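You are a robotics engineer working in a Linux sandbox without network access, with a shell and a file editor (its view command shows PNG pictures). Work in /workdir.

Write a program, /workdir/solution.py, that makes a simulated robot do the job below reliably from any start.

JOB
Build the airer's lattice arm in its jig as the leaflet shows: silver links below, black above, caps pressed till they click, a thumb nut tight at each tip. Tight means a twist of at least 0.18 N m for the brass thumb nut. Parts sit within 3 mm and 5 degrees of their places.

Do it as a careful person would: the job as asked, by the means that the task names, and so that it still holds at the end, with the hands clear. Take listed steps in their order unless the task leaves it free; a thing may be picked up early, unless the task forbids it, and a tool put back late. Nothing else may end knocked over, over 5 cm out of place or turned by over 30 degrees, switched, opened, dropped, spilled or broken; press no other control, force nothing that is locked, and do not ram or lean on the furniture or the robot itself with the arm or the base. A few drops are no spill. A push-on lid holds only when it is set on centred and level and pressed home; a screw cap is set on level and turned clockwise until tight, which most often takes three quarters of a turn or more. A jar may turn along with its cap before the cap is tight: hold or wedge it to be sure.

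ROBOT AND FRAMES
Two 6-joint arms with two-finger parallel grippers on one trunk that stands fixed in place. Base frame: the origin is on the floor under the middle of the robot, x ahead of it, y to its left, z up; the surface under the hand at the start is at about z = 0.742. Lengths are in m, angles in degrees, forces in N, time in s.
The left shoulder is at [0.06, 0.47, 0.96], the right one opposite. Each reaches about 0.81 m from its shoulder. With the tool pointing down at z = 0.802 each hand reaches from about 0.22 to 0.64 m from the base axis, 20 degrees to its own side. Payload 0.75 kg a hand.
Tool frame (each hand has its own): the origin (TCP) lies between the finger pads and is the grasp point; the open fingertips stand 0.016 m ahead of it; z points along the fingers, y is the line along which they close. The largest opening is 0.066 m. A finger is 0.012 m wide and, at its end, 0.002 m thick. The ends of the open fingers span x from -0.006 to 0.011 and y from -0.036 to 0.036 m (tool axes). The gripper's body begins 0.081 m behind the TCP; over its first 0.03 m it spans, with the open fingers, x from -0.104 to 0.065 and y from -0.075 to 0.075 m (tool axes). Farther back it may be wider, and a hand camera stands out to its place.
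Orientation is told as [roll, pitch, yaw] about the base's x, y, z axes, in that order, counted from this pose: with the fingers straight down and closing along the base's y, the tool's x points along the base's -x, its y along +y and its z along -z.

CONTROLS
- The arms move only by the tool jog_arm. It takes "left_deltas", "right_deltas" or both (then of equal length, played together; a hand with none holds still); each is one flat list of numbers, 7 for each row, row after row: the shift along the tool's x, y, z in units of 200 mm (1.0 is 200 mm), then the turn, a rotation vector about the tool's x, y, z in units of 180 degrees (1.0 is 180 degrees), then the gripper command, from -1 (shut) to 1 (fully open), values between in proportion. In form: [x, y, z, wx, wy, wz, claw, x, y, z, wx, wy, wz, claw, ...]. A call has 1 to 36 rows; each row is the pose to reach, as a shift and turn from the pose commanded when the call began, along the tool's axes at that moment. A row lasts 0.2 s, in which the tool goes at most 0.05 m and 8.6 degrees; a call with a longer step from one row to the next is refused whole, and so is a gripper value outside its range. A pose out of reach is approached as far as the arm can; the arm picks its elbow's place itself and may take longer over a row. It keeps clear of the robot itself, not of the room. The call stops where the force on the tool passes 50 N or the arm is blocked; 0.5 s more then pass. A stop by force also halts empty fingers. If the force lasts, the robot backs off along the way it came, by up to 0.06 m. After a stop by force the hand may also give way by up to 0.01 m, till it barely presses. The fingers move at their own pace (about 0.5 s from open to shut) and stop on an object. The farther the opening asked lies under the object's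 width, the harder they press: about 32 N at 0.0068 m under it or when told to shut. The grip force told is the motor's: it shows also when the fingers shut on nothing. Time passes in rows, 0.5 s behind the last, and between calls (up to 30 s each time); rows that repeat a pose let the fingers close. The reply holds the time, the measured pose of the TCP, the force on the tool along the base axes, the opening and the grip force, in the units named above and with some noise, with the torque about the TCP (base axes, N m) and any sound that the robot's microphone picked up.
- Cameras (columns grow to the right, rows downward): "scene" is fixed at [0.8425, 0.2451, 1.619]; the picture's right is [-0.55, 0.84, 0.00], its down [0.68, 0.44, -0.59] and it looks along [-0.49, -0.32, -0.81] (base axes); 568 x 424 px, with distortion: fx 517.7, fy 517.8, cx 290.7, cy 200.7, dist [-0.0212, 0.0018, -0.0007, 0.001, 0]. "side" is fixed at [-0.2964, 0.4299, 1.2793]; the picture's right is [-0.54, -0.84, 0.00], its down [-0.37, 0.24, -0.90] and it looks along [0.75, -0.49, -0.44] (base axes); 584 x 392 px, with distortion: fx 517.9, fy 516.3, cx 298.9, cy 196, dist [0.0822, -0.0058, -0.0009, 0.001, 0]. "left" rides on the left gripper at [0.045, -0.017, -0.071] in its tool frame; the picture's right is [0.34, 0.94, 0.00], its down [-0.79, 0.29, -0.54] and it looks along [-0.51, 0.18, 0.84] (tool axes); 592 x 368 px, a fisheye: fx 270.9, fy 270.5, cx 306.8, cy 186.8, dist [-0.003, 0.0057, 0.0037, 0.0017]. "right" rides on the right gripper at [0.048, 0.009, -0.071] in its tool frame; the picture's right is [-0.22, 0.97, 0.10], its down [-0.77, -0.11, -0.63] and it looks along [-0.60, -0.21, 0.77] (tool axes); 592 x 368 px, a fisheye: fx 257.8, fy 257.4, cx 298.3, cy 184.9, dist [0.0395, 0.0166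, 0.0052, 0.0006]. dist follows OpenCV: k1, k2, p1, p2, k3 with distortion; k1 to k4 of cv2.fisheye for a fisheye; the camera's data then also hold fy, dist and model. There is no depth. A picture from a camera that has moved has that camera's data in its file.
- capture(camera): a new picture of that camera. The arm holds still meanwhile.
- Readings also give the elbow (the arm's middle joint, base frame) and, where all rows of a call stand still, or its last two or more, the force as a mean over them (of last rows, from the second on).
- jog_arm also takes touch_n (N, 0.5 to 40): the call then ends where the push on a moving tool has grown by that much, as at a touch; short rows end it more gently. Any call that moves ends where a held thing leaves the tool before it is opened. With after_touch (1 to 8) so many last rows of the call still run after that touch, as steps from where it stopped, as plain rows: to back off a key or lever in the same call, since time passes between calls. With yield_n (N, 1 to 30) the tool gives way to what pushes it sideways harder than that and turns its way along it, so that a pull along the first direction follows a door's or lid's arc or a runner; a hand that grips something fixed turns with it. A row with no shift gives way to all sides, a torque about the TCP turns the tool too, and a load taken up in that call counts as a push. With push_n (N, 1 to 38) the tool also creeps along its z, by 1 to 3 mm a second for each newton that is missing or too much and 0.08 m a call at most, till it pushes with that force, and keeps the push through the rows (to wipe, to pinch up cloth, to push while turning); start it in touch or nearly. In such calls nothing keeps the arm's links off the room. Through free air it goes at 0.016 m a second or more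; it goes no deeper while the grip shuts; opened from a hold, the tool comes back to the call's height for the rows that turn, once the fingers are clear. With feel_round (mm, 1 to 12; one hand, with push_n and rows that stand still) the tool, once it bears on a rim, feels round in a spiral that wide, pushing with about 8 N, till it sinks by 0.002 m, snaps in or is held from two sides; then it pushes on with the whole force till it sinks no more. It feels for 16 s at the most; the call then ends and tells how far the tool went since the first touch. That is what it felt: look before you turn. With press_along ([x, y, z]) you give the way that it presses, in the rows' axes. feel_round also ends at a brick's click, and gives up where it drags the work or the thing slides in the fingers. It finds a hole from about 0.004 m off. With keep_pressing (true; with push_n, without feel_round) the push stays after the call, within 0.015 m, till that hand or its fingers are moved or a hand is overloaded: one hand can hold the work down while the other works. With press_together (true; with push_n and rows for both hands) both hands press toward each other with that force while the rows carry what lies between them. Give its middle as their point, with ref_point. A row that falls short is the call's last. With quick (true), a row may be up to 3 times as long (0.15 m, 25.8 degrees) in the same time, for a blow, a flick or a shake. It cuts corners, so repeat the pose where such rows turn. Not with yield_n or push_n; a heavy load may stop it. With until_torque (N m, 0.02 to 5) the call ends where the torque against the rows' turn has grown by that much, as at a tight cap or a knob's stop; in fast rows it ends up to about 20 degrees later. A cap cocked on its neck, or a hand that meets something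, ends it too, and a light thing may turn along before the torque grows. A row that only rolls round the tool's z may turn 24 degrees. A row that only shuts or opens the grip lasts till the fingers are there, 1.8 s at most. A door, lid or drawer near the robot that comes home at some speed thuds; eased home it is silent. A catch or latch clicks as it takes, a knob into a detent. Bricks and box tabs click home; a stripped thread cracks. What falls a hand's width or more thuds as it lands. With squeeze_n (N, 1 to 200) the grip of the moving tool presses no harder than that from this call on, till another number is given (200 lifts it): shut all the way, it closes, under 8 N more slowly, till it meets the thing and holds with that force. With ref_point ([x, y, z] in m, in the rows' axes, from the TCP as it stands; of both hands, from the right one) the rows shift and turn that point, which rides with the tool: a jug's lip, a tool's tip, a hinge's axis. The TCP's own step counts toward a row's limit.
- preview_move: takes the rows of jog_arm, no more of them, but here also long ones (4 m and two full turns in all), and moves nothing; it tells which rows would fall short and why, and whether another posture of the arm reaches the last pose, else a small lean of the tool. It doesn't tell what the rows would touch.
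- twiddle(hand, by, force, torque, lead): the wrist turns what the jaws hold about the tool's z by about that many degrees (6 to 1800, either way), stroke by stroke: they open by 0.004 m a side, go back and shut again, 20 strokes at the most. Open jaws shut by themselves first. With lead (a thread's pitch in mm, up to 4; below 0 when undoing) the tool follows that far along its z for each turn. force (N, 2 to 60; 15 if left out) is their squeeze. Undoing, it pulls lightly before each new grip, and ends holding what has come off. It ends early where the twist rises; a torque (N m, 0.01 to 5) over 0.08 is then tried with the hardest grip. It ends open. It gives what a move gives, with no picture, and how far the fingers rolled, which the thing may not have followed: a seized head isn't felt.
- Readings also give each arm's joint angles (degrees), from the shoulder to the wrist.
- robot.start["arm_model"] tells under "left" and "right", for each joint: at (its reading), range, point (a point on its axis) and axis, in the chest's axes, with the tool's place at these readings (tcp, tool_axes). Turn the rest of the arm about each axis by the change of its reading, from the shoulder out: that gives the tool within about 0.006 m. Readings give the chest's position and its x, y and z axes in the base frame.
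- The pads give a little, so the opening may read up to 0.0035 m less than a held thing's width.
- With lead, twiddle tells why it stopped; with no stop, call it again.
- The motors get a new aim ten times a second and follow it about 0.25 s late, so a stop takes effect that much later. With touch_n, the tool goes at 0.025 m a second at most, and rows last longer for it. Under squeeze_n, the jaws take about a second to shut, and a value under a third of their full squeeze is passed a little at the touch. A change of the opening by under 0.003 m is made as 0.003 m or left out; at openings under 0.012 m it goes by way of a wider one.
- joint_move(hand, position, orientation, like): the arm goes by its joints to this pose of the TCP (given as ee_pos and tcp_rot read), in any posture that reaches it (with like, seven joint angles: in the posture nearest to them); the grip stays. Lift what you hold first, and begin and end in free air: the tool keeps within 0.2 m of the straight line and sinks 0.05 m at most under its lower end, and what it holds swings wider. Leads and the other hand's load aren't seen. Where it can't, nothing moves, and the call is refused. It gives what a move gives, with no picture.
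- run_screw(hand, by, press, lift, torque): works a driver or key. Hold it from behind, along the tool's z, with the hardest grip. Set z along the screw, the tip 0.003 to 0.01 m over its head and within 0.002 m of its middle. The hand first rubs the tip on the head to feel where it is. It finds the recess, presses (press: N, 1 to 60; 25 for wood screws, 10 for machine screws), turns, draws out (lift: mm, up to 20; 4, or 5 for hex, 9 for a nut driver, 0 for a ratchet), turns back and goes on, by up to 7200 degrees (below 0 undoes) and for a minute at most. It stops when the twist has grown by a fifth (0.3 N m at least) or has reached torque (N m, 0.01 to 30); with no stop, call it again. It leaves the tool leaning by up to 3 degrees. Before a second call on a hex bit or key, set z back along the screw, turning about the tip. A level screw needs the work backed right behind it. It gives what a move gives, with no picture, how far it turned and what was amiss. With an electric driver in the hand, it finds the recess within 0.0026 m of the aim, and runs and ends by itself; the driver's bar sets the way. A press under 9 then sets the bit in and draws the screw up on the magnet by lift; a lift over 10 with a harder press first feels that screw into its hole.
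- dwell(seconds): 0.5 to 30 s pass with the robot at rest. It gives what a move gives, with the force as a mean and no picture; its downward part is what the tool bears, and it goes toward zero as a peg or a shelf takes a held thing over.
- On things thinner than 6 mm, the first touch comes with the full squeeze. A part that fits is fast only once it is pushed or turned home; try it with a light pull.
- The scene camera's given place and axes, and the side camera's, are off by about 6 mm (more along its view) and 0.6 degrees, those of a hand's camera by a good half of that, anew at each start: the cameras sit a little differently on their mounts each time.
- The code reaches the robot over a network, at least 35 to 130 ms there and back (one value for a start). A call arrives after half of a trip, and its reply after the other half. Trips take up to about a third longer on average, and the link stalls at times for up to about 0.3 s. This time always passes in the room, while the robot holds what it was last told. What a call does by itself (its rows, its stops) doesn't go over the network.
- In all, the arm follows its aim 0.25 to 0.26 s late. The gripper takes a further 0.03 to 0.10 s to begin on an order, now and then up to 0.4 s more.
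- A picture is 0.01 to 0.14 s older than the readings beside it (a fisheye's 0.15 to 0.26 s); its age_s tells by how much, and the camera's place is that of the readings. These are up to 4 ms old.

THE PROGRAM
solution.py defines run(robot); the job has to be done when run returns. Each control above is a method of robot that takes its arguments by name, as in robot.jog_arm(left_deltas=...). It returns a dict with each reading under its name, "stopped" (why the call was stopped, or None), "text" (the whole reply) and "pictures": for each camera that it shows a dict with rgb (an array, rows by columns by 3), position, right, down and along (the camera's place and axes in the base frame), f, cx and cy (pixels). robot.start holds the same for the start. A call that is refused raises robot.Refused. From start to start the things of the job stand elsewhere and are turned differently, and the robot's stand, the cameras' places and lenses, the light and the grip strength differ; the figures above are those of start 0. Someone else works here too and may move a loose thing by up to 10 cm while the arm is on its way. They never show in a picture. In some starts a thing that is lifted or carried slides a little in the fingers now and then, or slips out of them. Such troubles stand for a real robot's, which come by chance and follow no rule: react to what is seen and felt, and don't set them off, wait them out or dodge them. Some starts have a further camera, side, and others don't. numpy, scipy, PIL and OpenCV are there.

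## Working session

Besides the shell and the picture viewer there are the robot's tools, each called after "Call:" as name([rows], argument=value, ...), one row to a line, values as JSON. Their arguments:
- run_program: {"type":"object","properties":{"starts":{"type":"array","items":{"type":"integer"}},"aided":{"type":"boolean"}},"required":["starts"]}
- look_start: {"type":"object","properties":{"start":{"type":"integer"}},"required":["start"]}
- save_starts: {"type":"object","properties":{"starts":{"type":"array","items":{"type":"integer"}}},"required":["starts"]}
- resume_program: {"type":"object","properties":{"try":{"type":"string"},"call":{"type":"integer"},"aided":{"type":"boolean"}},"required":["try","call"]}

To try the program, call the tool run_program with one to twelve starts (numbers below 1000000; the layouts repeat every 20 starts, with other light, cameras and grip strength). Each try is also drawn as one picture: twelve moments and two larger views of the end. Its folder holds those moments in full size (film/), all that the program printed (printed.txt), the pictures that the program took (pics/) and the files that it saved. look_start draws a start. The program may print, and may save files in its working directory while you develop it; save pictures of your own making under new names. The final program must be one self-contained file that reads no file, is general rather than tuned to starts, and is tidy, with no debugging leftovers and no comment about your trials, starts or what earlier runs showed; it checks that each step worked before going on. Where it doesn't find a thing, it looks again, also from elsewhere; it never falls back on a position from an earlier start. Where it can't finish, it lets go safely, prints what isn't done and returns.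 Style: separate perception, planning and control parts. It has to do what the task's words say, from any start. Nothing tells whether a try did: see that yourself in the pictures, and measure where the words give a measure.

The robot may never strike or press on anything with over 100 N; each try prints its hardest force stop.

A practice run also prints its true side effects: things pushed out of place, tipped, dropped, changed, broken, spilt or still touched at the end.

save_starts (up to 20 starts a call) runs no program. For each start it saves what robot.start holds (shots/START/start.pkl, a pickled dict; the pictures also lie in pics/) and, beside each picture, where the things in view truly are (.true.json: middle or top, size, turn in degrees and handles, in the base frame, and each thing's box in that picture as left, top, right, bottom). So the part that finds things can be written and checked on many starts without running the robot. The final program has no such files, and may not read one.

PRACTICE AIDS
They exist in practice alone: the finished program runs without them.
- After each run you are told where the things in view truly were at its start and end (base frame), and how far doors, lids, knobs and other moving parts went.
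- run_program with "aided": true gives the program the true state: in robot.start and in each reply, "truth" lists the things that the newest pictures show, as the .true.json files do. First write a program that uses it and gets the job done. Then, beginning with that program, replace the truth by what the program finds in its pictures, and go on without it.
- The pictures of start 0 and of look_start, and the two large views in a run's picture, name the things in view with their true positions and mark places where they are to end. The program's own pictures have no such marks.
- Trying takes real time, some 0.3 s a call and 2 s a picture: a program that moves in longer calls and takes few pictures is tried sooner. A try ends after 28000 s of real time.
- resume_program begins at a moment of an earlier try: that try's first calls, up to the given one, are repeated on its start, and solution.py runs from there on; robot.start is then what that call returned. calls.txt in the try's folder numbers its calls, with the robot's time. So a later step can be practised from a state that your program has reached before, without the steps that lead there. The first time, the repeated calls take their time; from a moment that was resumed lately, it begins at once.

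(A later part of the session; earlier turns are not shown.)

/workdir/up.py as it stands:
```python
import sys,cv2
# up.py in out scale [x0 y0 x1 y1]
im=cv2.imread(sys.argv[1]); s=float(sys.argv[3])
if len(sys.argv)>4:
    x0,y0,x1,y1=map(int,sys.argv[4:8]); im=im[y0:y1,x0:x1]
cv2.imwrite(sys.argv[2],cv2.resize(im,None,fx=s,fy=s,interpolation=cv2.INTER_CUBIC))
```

View /workdir/v/m0.png

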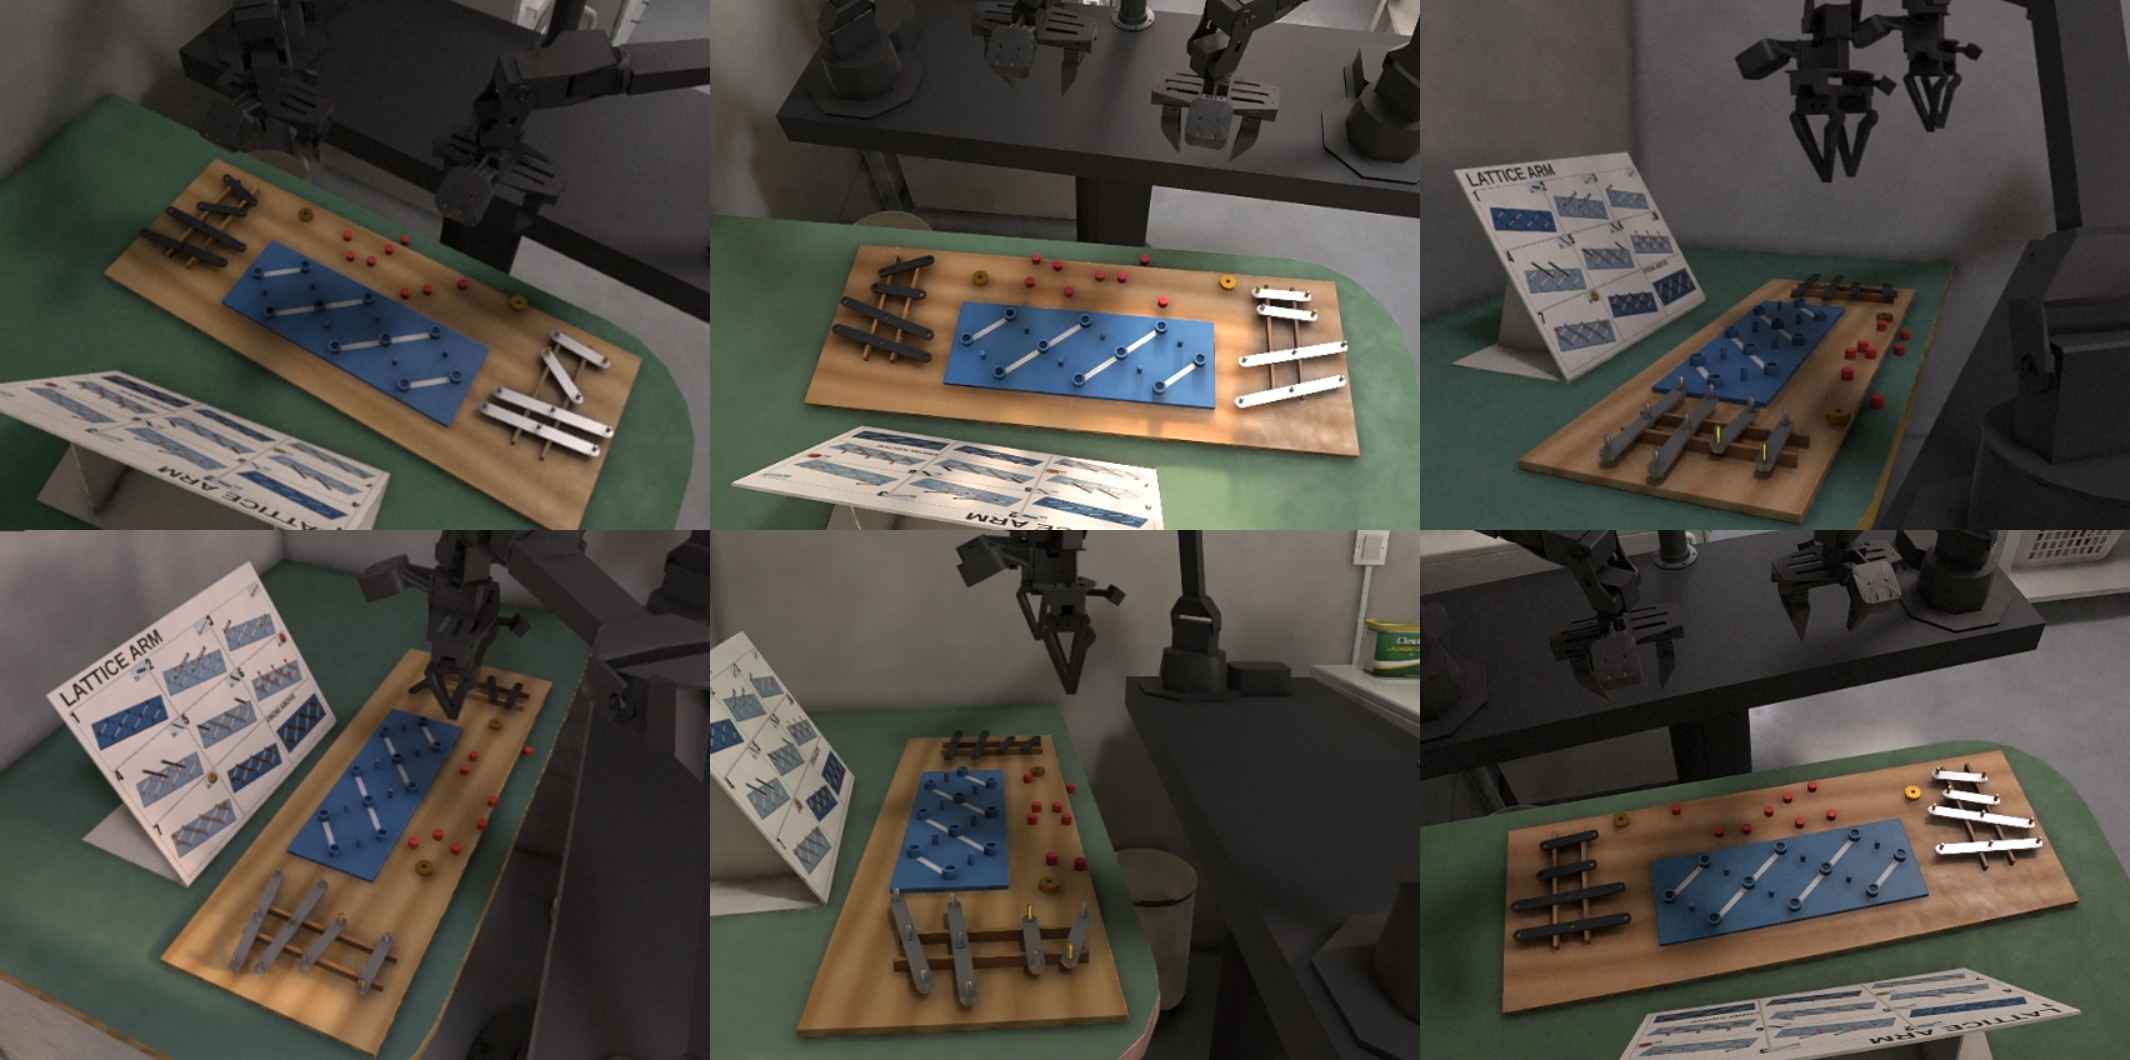

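View /workdir/v/m1.png

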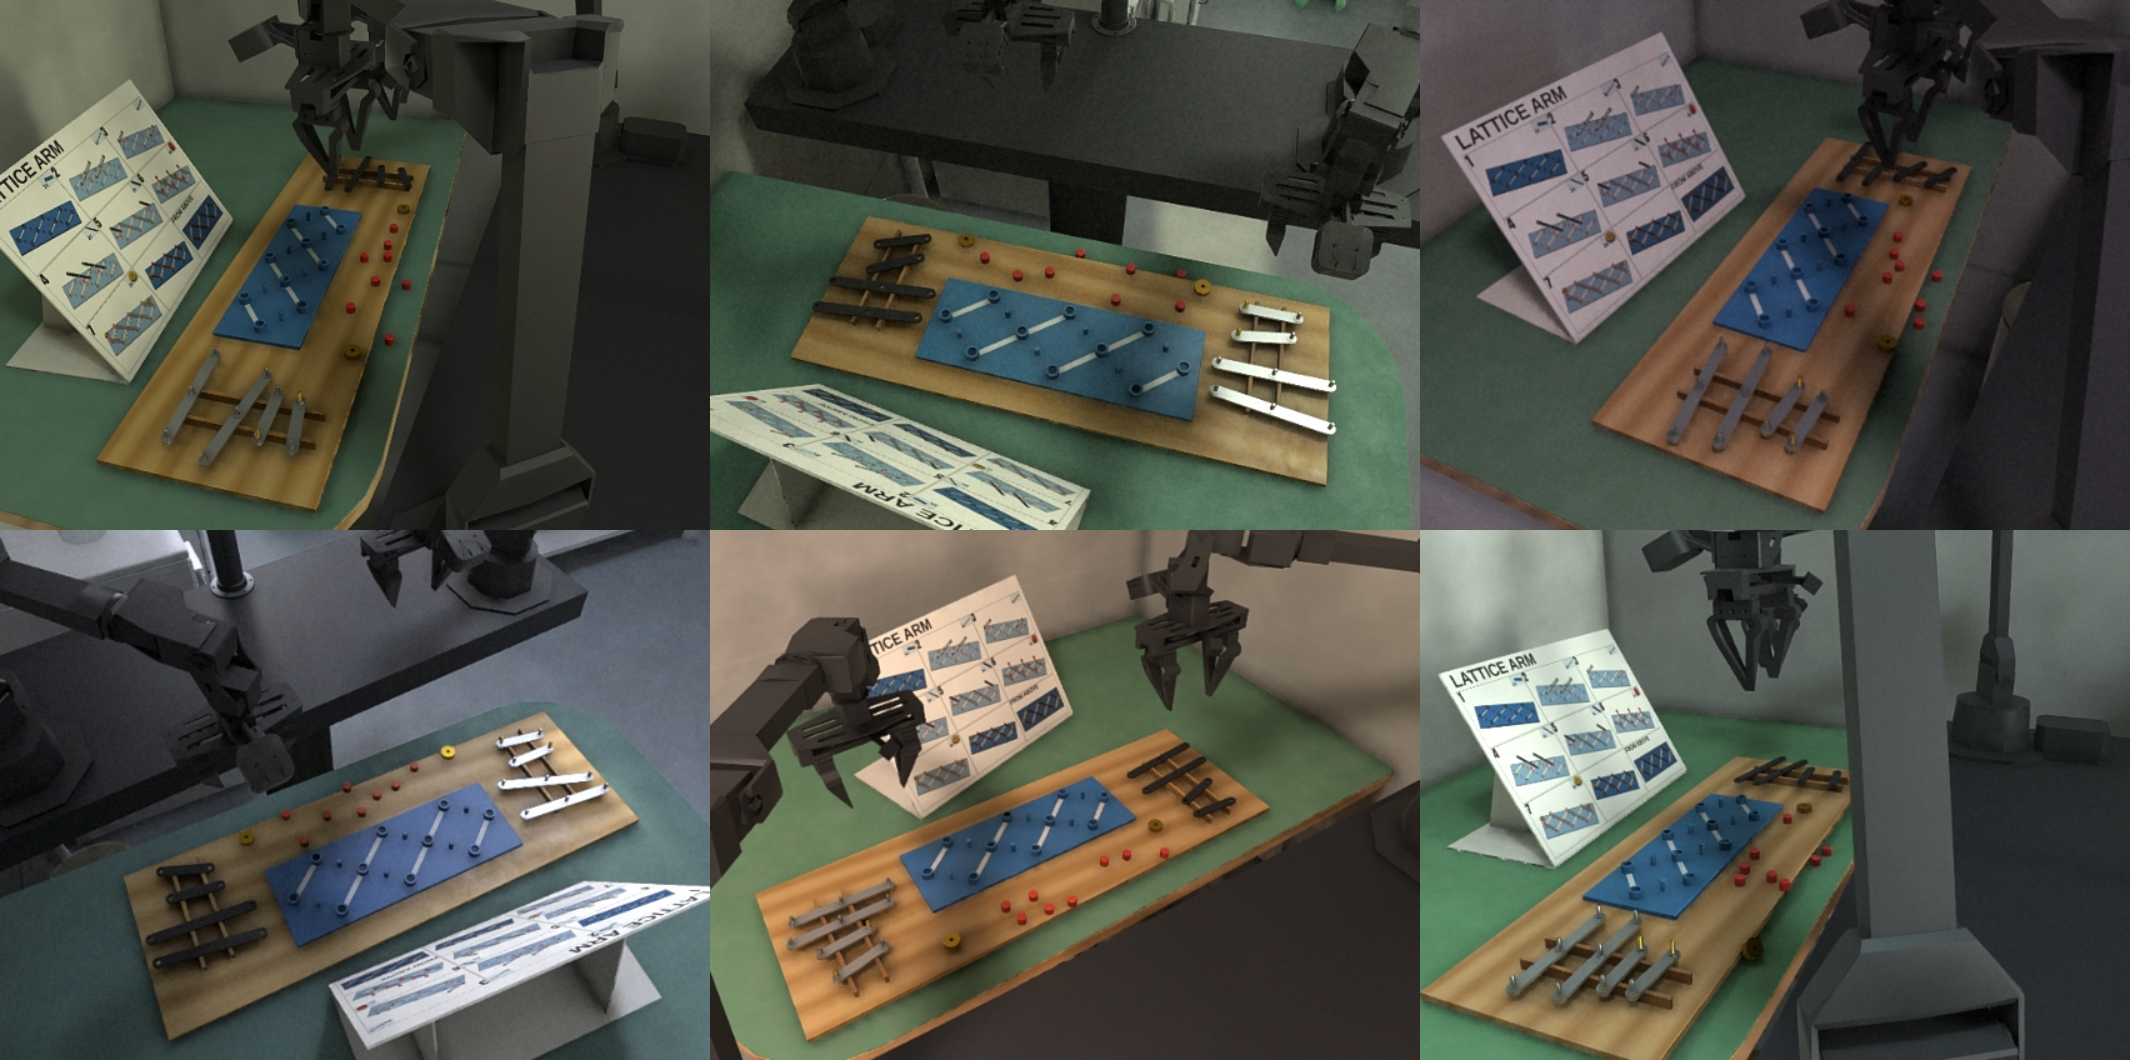

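View /workdir/v/m2.png

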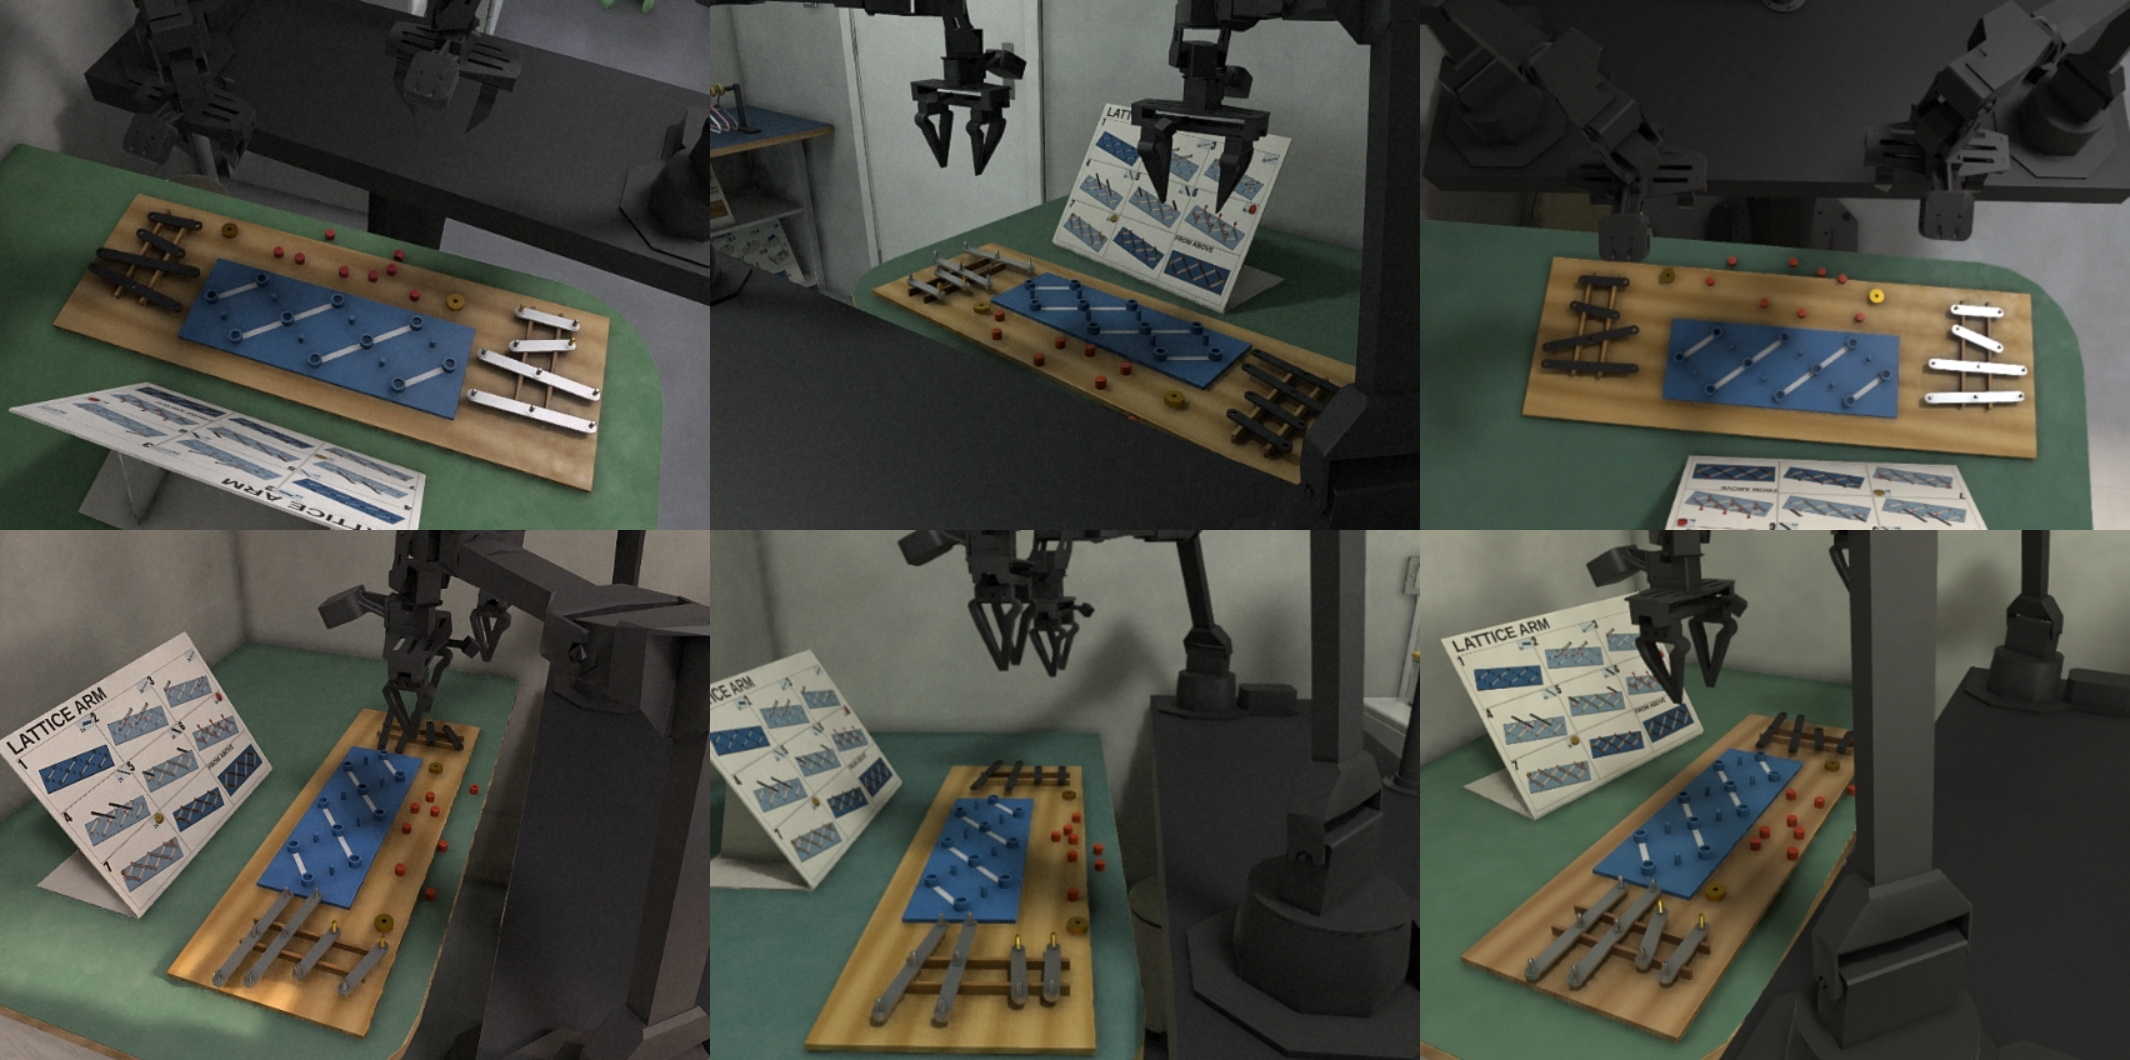

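Call:
save_starts(starts=[20,21,22,23,24,25,26,27,28,29,30,31,32,33,34,35,36,37,38,39])

```text
shots/20: start.pkl, pics/000_scene.true.json, pics/000_right.true.json, pics/000_left.true.json, pics/000_side.true.json
shots/21: start.pkl, pics/000_scene.true.json, pics/000_right.true.json, pics/000_left.true.json, pics/000_side.true.json
shots/22: start.pkl, pics/000_scene.true.json, pics/000_right.true.json, pics/000_left.true.json, pics/000_side.true.json
shots/23: start.pkl, pics/000_scene.true.json, pics/000_right.true.json, pics/000_left.true.json, pics/000_side.true.json
shots/24: start.pkl, pics/000_scene.true.json, pics/000_right.true.json, pics/000_left.true.json, pics/000_side.true.json
shots/25: start.pkl, pics/000_scene.true.json, pics/000_right.true.json, pics/000_left.true.json, pics/000_side.true.json
shots/26: start.pkl, pics/000_scene.true.json, pics/000_right.true.json, pics/000_left.true.json, pics/000_side.true.json
shots/27: start.pkl, pics/000_scene.true.json, pics/000_right.true.json, pics/000_left.true.json, pics/000_side.true.json
shots/28: start.pkl, pics/000_scene.true.json, pics/000_right.true.json, pics/000_left.true.json, pics/000_side.true.json
shots/29: start.pkl, pics/000_scene.true.json, pics/000_right.true.json, pics/000_left.true.json, pics/000_side.true.json
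shots/30: start.pkl, pics/000_scene.true.json, pics/000_right.true.json, pics/000_left.true.json, pics/000_side.true.json
shots/31: start.pkl, pics/000_scene.true.json, pics/000_right.true.json, pics/000_left.true.json, pics/000_side.true.json
shots/32: start.pkl, pics/000_scene.true.json, pics/000_right.true.json, pics/000_left.true.json, pics/000_side.true.json
shots/33: start.pkl, pics/000_scene.true.json, pics/000_right.true.json, pics/000_left.true.json, pics/000_side.true.json
shots/34: start.pkl, pics/000_scene.true.json, pics/000_right.true.json, pics/000_left.true.json, pics/000_side.true.json
shots/35: start.pkl, pics/000_scene.true.json, pics/000_right.true.json, pics/000_left.true.json, pics/000_side.true.json
shots/36: start.pkl, pics/000_scene.true.json, pics/000_right.true.json, pics/000_left.true.json, pics/000_side.true.json
shots/37: start.pkl, pics/000_scene.true.json, pics/000_right.true.json, pics/000_left.true.json, pics/000_side.true.json
shots/38: start.pkl, pics/000_scene.true.json, pics/000_right.true.json, pics/000_left.true.json, pics/000_side.true.json
shots/39: start.pkl, pics/000_scene.true.json, pics/000_right.true.json, pics/000_left.true.json, pics/000_side.true.json
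```

```bash
cd /workdir; python3 -c "
import json,pickle,glob
for i in [0,20,11,31,12,32,13,33,15,35]:
    s=pickle.load(open(f'shots/{i}/start.pkl','rb'))
    print(i,list(s['pictures']),s['left_ee_pos'],s['right_ee_pos'],s['pictures']['scene']['position'],s['chest position'])
    T={}
    for f in glob.glob(f'shots/{i}/pics/*.true.json'):
        for t in json.load(open(f))['things']: T[(t['name'],tuple(t['centre']))]=t
    print('   ',[(k[0][:7],k[1],t['size'][0],t['yaw'],t['tilt']) for k,t in sorted(T.items()) if 'link' not in k[0] or 'short s' in k[0]])
"
```

```text
0 ['scene', 'right', 'left', 'side'] [0.3389, 0.0999, 0.9955] [0.3798, -0.175, 0.9838] [0.8425 0.2451 1.619 ] [-0.0001, -0.0, 0.9601]
    [('brass t', (0.29, 0.167, 0.759), 0.024, 177.0, 0), ('red piv', (0.272, -0.043, 0.748), 0.015, 62.0, 0), ('red piv', (0.305, 0.079, 0.759), 0.015, -165.0, 0), ('red piv', (0.309, -0.052, 0.759), 0.015, -50.0, 0), ('red piv', (0.323, -0.123, 0.759), 0.015, -29.0, 0), ('red piv', (0.342, 0.038, 0.759), 0.015, 68.0, 0), ('red piv', (0.344, -0.064, 0.759), 0.015, -175.0, 0), ('red piv', (0.366, 0.012, 0.759), 0.015, 56.0, 0), ('short s', (0.318, 0.274, 0.775), 0.09, -93.0, 0), ('short s', (0.371, 0.268, 0.775), 0.09, 57.0, 0)]
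20 ['scene', 'right', 'left', 'side'] [0.2674, 0.111, 1.073] [0.3551, -0.2211, 1.0424] [ 0.8944 -0.5059  1.4504] [-0.0, 0.0, 0.9601]
    [('brass t', (0.29, 0.167, 0.759), 0.024, 177.0, 0), ('red piv', (0.272, -0.043, 0.748), 0.015, 62.0, 0), ('red piv', (0.305, 0.079, 0.759), 0.015, -165.0, 0), ('red piv', (0.309, -0.051, 0.759), 0.015, -50.0, 0), ('red piv', (0.323, -0.123, 0.759), 0.015, -29.0, 0), ('red piv', (0.342, 0.038, 0.759), 0.015, 68.0, 0), ('red piv', (0.344, -0.063, 0.759), 0.015, -175.0, 0), ('red piv', (0.366, 0.013, 0.759), 0.015, 56.0, 0), ('short s', (0.318, 0.275, 0.775), 0.09, -93.0, 0), ('short s', (0.371, 0.269, 0.775), 0.09, 57.0, 0)]
11 ['scene', 'right', 'left', 'side'] [0.2799, 0.0753, 1.0548] [0.41, -0.3268, 0.9905] [0.0421 0.728  1.1898] [-0.0002, 0.0001, 0.9598]
    [('brass t', (0.271, 0.128, 0.756), 0.023, 148.0, 50), ('red piv', (0.259, -0.143, 0.751), 0.014, 83.0, 0), ('red piv', (0.266, -0.108, 0.751), 0.014, -1.0, 0), ('red piv', (0.279, -0.009, 0.763), 0.014, 169.0, 0), ('red piv', (0.301, -0.024, 0.763), 0.014, -132.0, 0), ('red piv', (0.337, -0.001, 0.763), 0.014, 67.0, 0), ('red piv', (0.342, -0.034, 0.763), 0.014, 8.0, 0), ('red piv', (0.345, -0.078, 0.763), 0.014, 65.0, 0), ('short s', (0.34, 0.223, 0.778), 0.086, 84.0, 0), ('short s', (0.373, 0.227, 0.778), 0.086, 88.0, 0)]
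31 ['scene', 'right', 'left', 'side'] [0.3484, 0.0601, 0.9652] [0.3481, -0.2321, 1.0699] [0.8402 0.0542 1.6378] [0.0001, -0.0002, 0.9601]
    [('brass t', (0.271, 0.128, 0.756), 0.023, 148.0, 50), ('red piv', (0.259, -0.143, 0.751), 0.014, 83.0, 0), ('red piv', (0.266, -0.108, 0.751), 0.014, -1.0, 0), ('red piv', (0.279, -0.009, 0.763), 0.014, 169.0, 0), ('red piv', (0.301, -0.024, 0.763), 0.014, -132.0, 0), ('red piv', (0.337, -0.001, 0.763), 0.014, 67.0, 0), ('red piv', (0.342, -0.034, 0.763), 0.014, 8.0, 0), ('red piv', (0.345, -0.078, 0.763), 0.014, 65.0, 0), ('short s', (0.34, 0.223, 0.778), 0.086, 84.0, 0), ('short s', (0.372, 0.227, 0.778), 0.086, 88.0, 0)]
12 ['scene', 'right', 'left', 'side'] [0.2715, 0.1045, 1.0724] [0.3781, -0.1782, 0.9875] [0.8644 0.2218 1.6233] [0.0, 0.0, 0.96]
    [('brass t', (0.323, 0.18, 0.76), 0.027, -173.0, 0), ('red piv', (0.267, 0.066, 0.75), 0.016, 94.0, 87), ('red piv', (0.274, -0.055, 0.749), 0.016, 74.0, 0), ('red piv', (0.305, 0.068, 0.76), 0.016, 90.0, 0), ('red piv', (0.329, 0.045, 0.76), 0.016, 28.0, 0), ('red piv', (0.335, 0.118, 0.76), 0.016, -163.0, 0), ('red piv', (0.34, -0.001, 0.76), 0.016, 118.0, 0), ('red piv', (0.348, -0.114, 0.76), 0.016, 135.0, 0), ('short s', (0.3, 0.317, 0.776), 0.099, 96.0, 0), ('short s', (0.348, 0.322, 0.776), 0.099, -65.0, 0)]
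32 ['scene', 'right', 'left', 'side'] [0.2727, 0.101, 1.0641] [0.3289, -0.1316, 1.0534] [0.7162 0.3686 1.6618] [-0.0001, 0.0001, 0.96]
    [('brass t', (0.323, 0.18, 0.76), 0.027, -173.0, 0), ('red piv', (0.267, 0.065, 0.75), 0.016, 94.0, 87), ('red piv', (0.274, -0.055, 0.749), 0.016, 74.0, 0), ('red piv', (0.305, 0.068, 0.76), 0.016, 90.0, 0), ('red piv', (0.329, 0.045, 0.76), 0.016, 28.0, 0), ('red piv', (0.335, 0.118, 0.76), 0.016, -163.0, 0), ('red piv', (0.34, -0.001, 0.76), 0.016, 118.0, 0), ('red piv', (0.348, -0.114, 0.76), 0.016, 135.0, 0), ('short s', (0.3, 0.317, 0.776), 0.099, 96.0, 0), ('short s', (0.348, 0.322, 0.776), 0.099, -65.0, 0)]
13 ['scene', 'right', 'left', 'side'] [0.3287, 0.1319, 1.016] [0.3752, -0.185, 1.0122] [-0.3008 -0.4909  1.2425] [-0.0001, 0.0001, 0.9601]
    [('brass t', (0.382, 0.164, 0.758), 0.025, 148.0, 0), ('red piv', (0.272, -0.173, 0.747), 0.015, -97.0, 88), ('red piv', (0.312, -0.003, 0.758), 0.015, -14.0, 0), ('red piv', (0.314, -0.103, 0.758), 0.015, -122.0, 0), ('red piv', (0.333, 0.091, 0.758), 0.015, -153.0, 0), ('red piv', (0.366, -0.001, 0.758), 0.015, -78.0, 0), ('red piv', (0.373, -0.047, 0.758), 0.015, -68.0, 0), ('red piv', (0.379, 0.125, 0.758), 0.015, 47.0, 0), ('short s', (0.371, 0.279, 0.774), 0.092, 85.0, 0), ('short s', (0.421, 0.268, 0.774), 0.092, 80.0, 0)]
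33 ['scene', 'right', 'left', 'side'] [0.329, 0.1314, 1.0362] [0.3216, -0.1485, 1.0263] [-0.2403 -0.4423  1.397 ] [-0.0, 0.0002, 0.96]
    [('brass t', (0.382, 0.164, 0.758), 0.025, 148.0, 0), ('red piv', (0.271, -0.172, 0.747), 0.015, -97.0, 88), ('red piv', (0.312, -0.003, 0.758), 0.015, -14.0, 0), ('red piv', (0.314, -0.103, 0.758), 0.015, -122.0, 0), ('red piv', (0.333, 0.091, 0.758), 0.015, -153.0, 0), ('red piv', (0.366, -0.001, 0.758), 0.015, -78.0, 0), ('red piv', (0.373, -0.047, 0.758), 0.015, -68.0, 0), ('red piv', (0.379, 0.125, 0.758), 0.015, 47.0, 0), ('short s', (0.371, 0.279, 0.774), 0.092, 85.0, 0), ('short s', (0.421, 0.268, 0.774), 0.092, 80.0, 0)]
15 ['scene', 'right', 'left', 'side'] [0.3229, 0.1463, 1.0472] [0.2762, -0.088, 1.0586] [0.1837 0.7469 1.3743] [-0.0002, -0.0, 0.96]
    [('brass t', (0.333, 0.214, 0.749), 0.027, 70.0, 0), ('red piv', (0.27, -0.166, 0.738), 0.016, -69.0, 180), ('red piv', (0.287, 0.126, 0.738), 0.016, -127.0, 0), ('red piv', (0.292, 0.011, 0.738), 0.016, 139.0, 0), ('red piv', (0.323, -0.062, 0.75), 0.016, 117.0, 0), ('red piv', (0.341, 0.101, 0.75), 0.016, -136.0, 0), ('red piv', (0.358, -0.001, 0.75), 0.016, -61.0, 0), ('red piv', (0.359, -0.06, 0.75), 0.016, 84.0, 0), ('short s', (0.334, 0.3, 0.765), 0.098, 72.0, 0), ('short s', (0.4, 0.296, 0.765), 0.098, 77.0, 0)]
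35 ['scene', 'right', 'left', 'side'] [0.3323, 0.1239, 1.0269] [0.3208, -0.1501, 1.0229] [0.7743 0.5345 1.4932] [-0.0001, 0.0, 0.96]
    [('brass t', (0.333, 0.214, 0.749), 0.027, 70.0, 0), ('red piv', (0.253, -0.154, 0.739), 0.016, -128.0, 87), ('red piv', (0.287, 0.126, 0.738), 0.016, -127.0, 0), ('red piv', (0.292, 0.011, 0.738), 0.016, 139.0, 0), ('red piv', (0.323, -0.062, 0.75), 0.016, 117.0, 0), ('red piv', (0.341, 0.101, 0.75), 0.016, -136.0, 0), ('red piv', (0.358, -0.001, 0.75), 0.016, -61.0, 0), ('red piv', (0.359, -0.06, 0.75), 0.016, 84.0, 0), ('short s', (0.334, 0.3, 0.765), 0.098, 72.0, 0), ('short s', (0.4, 0.296, 0.765), 0.098, 77.0, 0)]
```

```bash
cd /workdir
cat > explib.py <<'E'
import numpy as np, pickle, time
from scipy.spatial.transform import Rotation as Rot
R0=np.diag([-1.,1,-1])
def rpy(r,p,y): return Rot.from_euler('xyz',[r,p,y],degrees=True).as_matrix()@R0
LOG=[]
def log(tag,r,**k):
    d=dict(r); d['tag']=tag; d.update(k); LOG.append(d); return r
def save(): pickle.dump(LOG,open('log.pkl','wb'))
class Arm:
    def __init__(s,robot,side):
        s.r=robot; s.side=side; s.last=robot.start; s.p,s.R=s.meas(); s.g=1.
    def meas(s): return np.array(s.last[s.side+'_ee_pos']),rpy(*s.last[s.side+'_tcp_rot'])
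    def rows(s,poses,**kw):
        flat=[]
        for p,R,g in poses:
            flat+=list(s.R.T@(p-s.p)/.2)+list(Rot.from_matrix(s.R.T@R).as_rotvec()/np.pi)+[g]
        r=s.r.jog_arm(**{s.side+'_deltas':[float(x) for x in flat]},**kw)
        s.p,s.R,s.g=poses[-1]; s.last=r
        log('jog',r,side=s.side,cp=s.p,cR=s.R,kw=kw); return r
    def go(s,p,R=None,g=None,step=.035,hold=0,**kw):
        p=np.array(p,float); R=s.R if R is None else R; g=s.g if g is None else g
        w=Rot.from_matrix(R@s.R.T).as_rotvec()
        n=int(max(1,np.ceil(np.linalg.norm(p-s.p)/step),np.ceil(np.degrees(np.linalg.norm(w))/8)))
        P=[(s.p+(p-s.p)*i/n,Rot.from_rotvec(w*i/n).as_matrix()@s.R,g) for i in range(1,n+1)]
        return s.rows(P+[P[-1]]*hold,**kw)
    def err(s):
        p,R=s.meas(); return np.round((p-s.p)*1000,1),np.round(np.degrees(Rot.from_matrix(R@s.R.T).as_rotvec()),2)
    def cap(s,cam=None,tag='cap'):
        r=s.r.capture(camera=cam or s.side); s.last=r
        log(tag,r,side=s.side,cp=s.p,cR=s.R); return r
E
cat > e1.py <<'E'
def run(robot):
    L=Arm(robot,'left'); Rr=Arm(robot,'right'); log('start',robot.start)
    r=Rr.go([.38,-.33,.90],rpy(0,0,0)); print(r['text'],list(r.keys()),list(r['pictures']))
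    r=Rr.cap(); print(r['text'])
    def v(A,p,R,g=None):
        r=A.go(p,R,g,hold=1); print(A.side,p,A.err(),r['stopped'],r['time_s'],r[A.side+'_force'],r[A.side+'_gripper_width']); A.cap()
    v(L,[.50,0.0,.97],rpy(0,-20,0))
    v(L,[.56,0.0,.93],rpy(0,-25,0))
    v(L,[.46,0.0,.90],rpy(0,0,0))
    v(L,[.46,0.08,.82],rpy(0,0,0))
    v(L,[.46,0.08,.80],rpy(0,0,45),-.4)
    v(L,[.46,0.08,.80],rpy(0,0,45),-1)
    v(L,[.37,0.268,.85],rpy(0,0,0),1)
    v(L,[.35,0.268,.825],rpy(0,0,0),1)
    v(L,[.37,0.268,.825],rpy(0,0,57),0)
    v(L,[.43,0.278,.825],rpy(0,0,-80),0)
    v(L,[.29,0.167,.80],rpy(0,0,0),1)
    v(L,[.305,0.079,.80],rpy(0,0,0),0)
    L.cap('side');L.cap('scene')
    v(Rr,[.396,-.327,.82],rpy(0,0,0),1)
    v(Rr,[.441,-.324,.81],rpy(0,0,92),0)
    save()
E
cat explib.py e1.py > solution.py
```

```text
(no output)
```

Call:
run_program(starts=[0], aided=true)

```text
start 0: the program ran to its end; ended at 32 s after 32 calls; force stops 0; side effects: none; picture: runs/003_start0/film.png
truly, at the start (base frame, m): long silver link middle [0.459, 0.272, 0.773], turned 99.0 degrees; long silver link middle [0.427, 0.278, 0.773], turned 100.0 degrees; short silver link middle [0.371, 0.268, 0.775], turned 57.0 degrees; short silver link middle [0.318, 0.274, 0.775], turned -93.0 degrees; long black link middle [0.49, -0.329, 0.769], turned 99.0 degrees; long black link middle [0.441, -0.324, 0.769], turned 92.0 degrees; short black link middle [0.396, -0.327, 0.769], turned -69.0 degrees; short black link middle [0.346, -0.329, 0.769], turned -104.0 degrees; red pivot cap middle [0.305, 0.079, 0.759], turned -165.0 degrees; red pivot cap middle [0.272, -0.043, 0.748], turned 62.0 degrees; red pivot cap middle [0.309, -0.052, 0.759], turned -50.0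 degrees; red pivot cap middle [0.323, -0.123, 0.759], turned -29.0 degrees; red pivot cap middle [0.342, 0.038, 0.759], turned 68.0 degrees; red pivot cap middle [0.366, 0.012, 0.759], turned 56.0 degrees; brass thumb nut middle [0.29, 0.167, 0.759], turned 177.0 degrees; red pivot cap middle [0.344, -0.064, 0.759], turned -175.0 degrees
truly, at the end (base frame, m): long silver link middle [0.459, 0.272, 0.773], turned 99.0 degrees; long silver link middle [0.427, 0.278, 0.773], turned 100.0 degrees; short silver link middle [0.371, 0.268, 0.775], turned 57.0 degrees; short silver link middle [0.318, 0.274, 0.775], turned -93.0 degrees; long black link middle [0.49, -0.329, 0.769], turned 99.0 degrees; long black link middle [0.441, -0.324, 0.769], turned 92.0 degrees; short black link middle [0.396, -0.327, 0.769], turned -69.0 degrees; short black link middle [0.346, -0.329, 0.769], turned -104.0 degrees; red pivot cap middle [0.305, 0.079, 0.759], turned -165.0 degrees; red pivot cap middle [0.272, -0.043, 0.748], turned 62.0 degrees; red pivot cap middle [0.309, -0.052, 0.759], turned -50.0 degrees; red pivot cap middle [0.323, -0.123, 0.759], turned -29.0 degrees; red pivot cap middle [0.342, 0.038, 0.759], turned 68.0 degrees; red pivot cap middle [0.366, 0.012, 0.759], turned 56.0 degrees; brass thumb nut middle [0.29, 0.167, 0.759], turned 177.0 degrees; red pivot cap middle [0.344, -0.064, 0.759], turned -175.0 degrees
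78]
right_tcp_rot: [-0.1, 0.8, -0.1]
right_force: [6.9, 2.6, -0.7]
right_moment: [-0.05, 0.09, 0.01]
right_gripper_width: 0.066
right_finger_force: 0.1
right_joint angles: [24.0, 6.9, 0.0, 113.7, 0.3, 60.2, 23.9]
right_elbow: [0.1469, -0.4309, 1.251]
right joints allow a turn about the tool's z of: [150.0, -190.0]
chest position: [-0.0001, -0.0, 0.9601]
chest axes: [[1.0, 0.0, 0.0], [0.0, 1.0, 0.0], [0.0, 0.0, 1.0]] ['stopped', 'text', 'time_s', 'left_ee_pos', 'left_tcp_rot', 'left_force', 'left_moment', 'left_gripper_width', 'left_finger_force', 'left_joint angles', 'left_elbow', 'right_ee_pos', 'right_tcp_rot', 'right_force', 'right_moment', 'right_gripper_width', 'right_finger_force', 'right_joint angles', 'right_elbow', "right joints allow a turn about the tool's z of", 'chest position', 'chest axes', 'truth', 'pictures'] []
taken
left [0.5, 0.0, 0.97] (array([-39.8,  22. ,   7.1]), array([ 0. ,  5.2, -0.1])) None 3.6 [-3.7, 4.0, -0.1] 0.066
left [0.56, 0.0, 0.93] (array([-74.5,  24.7,  26.5]), array([-0.19,  7.7 , -0.07])) None 4.7 [-2.2, 3.1, 1.3] 0.066
left [0.46, 0.0, 0.9] (array([-73.2,  26.4,  17.4]), array([ 1.21,  8.2 , -0.19])) None 6.5 [9.9, -12.1, 0.8] 0.066
left [0.46, 0.08, 0.82] (array([-87.3,  25.6,  24.5]), array([1.18, 8.6 , 0.21])) None 8.2 [7.4, -7.6, -1.1] 0.066
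left [0.46, 0.08, 0.8] (array([-85.7,  24.7,  36.1]), array([-0.02,  7.49,  0.05])) None 10.3 [3.3, -3.9, 1.4] 0.0194
left [0.46, 0.08, 0.8] (array([-86.5,  25. ,  35.4]), array([-0.03,  7.63,  0.14])) None 11.7 [1.6, -2.2, 0.2] 0.0
left [0.37, 0.268, 0.85] (array([-79.3,  21.3,  44.5]), array([-0.21,  7.7 ,  0.11])) None 14.0 [4.9, -4.0, -1.6] 0.0657
left [0.35, 0.268, 0.825] (array([-82.2,  25.5,  48.9]), array([ 0.11,  8.  , -0.11])) None 15.1 [5.5, -3.9, -1.9] 0.0657
left [0.37, 0.268, 0.825] (array([-84.9,  24.9,  51.1]), array([-0.91,  7.03, -0.32])) None 17.7 [-3.9, 2.9, 0.3] 0.0327
left [0.43, 0.278, 0.825] (array([-84.6,  24.1,  44.2]), array([-0.72,  6.88,  0.33])) None 22.2 [-6.8, 2.4, -0.9] 0.0327
left [0.29, 0.167, 0.8] (array([-86.4,  25.2,  57.1]), array([ 0.31,  7.3 , -0.12])) None 25.3 [2.3, -3.1, -0.8] 0.0657
left [0.305, 0.079, 0.8] (array([-86.1,  27.1,  59.7]), array([-0.39,  6.8 , -0.08])) None 26.9 [-2.1, 5.7, -0.1] 0.0327
right [0.396, -0.327, 0.82] (array([2.4, 3.7, 5.9]), array([ 0.7, -0.8, -0.1])) None 28.7 [1.1, 1.1, 2.4] 0.066
right [0.441, -0.324, 0.81] (array([-2.6,  2.2,  2.8]), array([ 0.51, -0.38, -0.2 ])) None 32.0 [-6.3, -2.4, -0.2] 0.033
```

```bash
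cd /workdir; ls runs/003_start0 runs/003_start0/pics; head -c 1500 runs/003_start0/calls.txt; python3 -c "
import pickle
L=pickle.load(open('runs/003_start0/log.pkl','rb'))
print(L[3]['text']); print(L[4].keys()); print(L[5]['text'][:400]); print(L[5]['left_joint angles'])
print(L[4]['truth'][:2])
"
cat > mont.py <<'E'
import sys,cv2,numpy as np
# mont.py out ncols scale files...
out,n,s=sys.argv[1],int(sys.argv[2]),float(sys.argv[3])
ims=[cv2.resize(cv2.imread(f),(int(592*s),int(368*s)),interpolation=cv2.INTER_CUBIC if s>1 else cv2.INTER_AREA) for f in sys.argv[4:]]
for im,f in zip(ims,sys.argv[4:]): cv2.putText(im,f.split('/')[-1],(3,12),0,.4,(0,255,255),1)
while len(ims)%n: ims.append(ims[0]*0)
cv2.imwrite(out,np.vstack([np.hstack(ims[i:i+n]) for i in range(0,len(ims),n)]))
E
python3 mont.py v/a.png 3 1 $(ls runs/003_start0/pics/*t.png | tail -15)
```

```text
runs/003_start0:
calls.txt
film
film.png
log.pkl
pics
printed.txt
solution.py

runs/003_start0/pics:
000_left.json
000_left.png
000_right.json
000_right.png
000_scene.json
000_scene.png
000_side.json
000_side.png
002_right.json
002_right.png
004_left.json
004_left.png
006_left.json
006_left.png
009_left.json
009_left.png
011_left.json
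011_left.png
013_left.json
013_left.png
016_left.json
016_left.png
018_left.json
018_left.png
020_left.json
020_left.png
023_left.json
023_left.png
025_left.json
025_left.png
028_left.json
028_left.png
030_left.json
030_left.png
031_side.json
031_side.png
032_scene.json
032_scene.png
034_right.json
034_right.png
036_right.json
036_right.png
1 1.8 s jog_arm
2 1.9 s capture
3 3.6 s jog_arm
4 3.7 s capture
5 4.7 s jog_arm
6 4.8 s capture
7 6.5 s jog_arm
8 6.6 s capture
9 8.2 s jog_arm
10 8.3 s capture
11 10.3 s jog_arm
12 10.5 s capture
13 11.7 s jog_arm
14 11.8 s capture
15 14.0 s jog_arm
16 14.1 s capture
17 15.1 s jog_arm
18 15.3 s capture
19 17.7 s jog_arm
20 17.8 s capture
21 22.2 s jog_arm
22 22.3 s capture
23 25.3 s jog_arm
24 25.4 s capture
25 26.9 s jog_arm
26 27.0 s capture
27 27.1 s capture
28 27.2 s capture
29 28.7 s jog_arm
30 28.8 s capture
31 32.0 s jog_arm
32 32.1 s capture
time_s: 3.6
left_ee_pos: [0.4602, 0.022, 0.9771]
left_tcp_rot: [0.0, -14.8, -0.1]
left_force: [-3.7, 4.0, -0.1]
left_moment: [-0.17, -0.08, -0.07]
left_gripper_width: 0.066
left_finger_force: 0.1
left_joint angles: [52.0, 56.6, 0.0, 14.9, -11.7, 99.0, 49.1]
left_elbow: [0.2338, 0.247, 1.0751]
left hand out of reach, approached as far as the arm can: row 5 (row 5: the arm is stretched; short by 0.014 m and 1.0 degrees)
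right_ee_pos: [0.3803, -0.3271, 0.8974]
right_tcp_rot: [0.0, 0.7, -0.2]
right_force: [6.9, 4.0, -0.3]
right_moment: [-0.12, 0.13, 0.02]
right_gripper_width: 0.066
right_finger_force: 0.1
right_joint angles: [23.9, 6.9, 0.0, 113.8, 0.4, 60.0, 23.8]
right_elbow: [0.1469, -0.4309, 1.251]
left joints allow a turn about the tool's z of: [220.0, -120.0]
chest position: [-0.0001, -0.0, 0.9601]
chest axes: [[1.0, 0.0, 0.0], [0.0, 1.0, 0.0], [0.0, 0.0, 1.0]]
dict_keys(['stopped', 'text', 'taken', 'truth', 'pictures', 'tag', 'side', 'cp', 'cR'])
time_s: 4.7
left_ee_pos: [0.4855, 0.0247, 0.9565]
left_tcp_rot: [-0.2, -17.3, 0.0]
left_force: [-2.2, 3.1, 1.3]
left_moment: [0.11, 0.2, 0.0]
left_gripper_width: 0.066
left_finger_force: 0.0
left_joint angles: [50.5, 59.5, 0.0, 13.7, -13.2, 95.3, 47.9]
left_elbow: [0.243, 0.247, 1.061]
left hand out of reach, approached as far as the arm can: row 2 (row 2: the arm is stretched; short by 0.013 m an
[50.5, 59.5, 0.0, 13.7, -13.2, 95.3, 47.9]
[{'name': 'long silver link', 'centre': [0.459, 0.272, 0.773], 'size': [0.164, 0.016, 0.023], 'yaw': 99.0, 'tilt': 0, 'foot_top_z': [0.762, 0.785]}, {'name': 'long silver link', 'centre': [0.427, 0.278, 0.773], 'size': [0.164, 0.016, 0.023], 'yaw': 100.0, 'tilt': 0, 'foot_top_z': [0.762, 0.785]}]
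```

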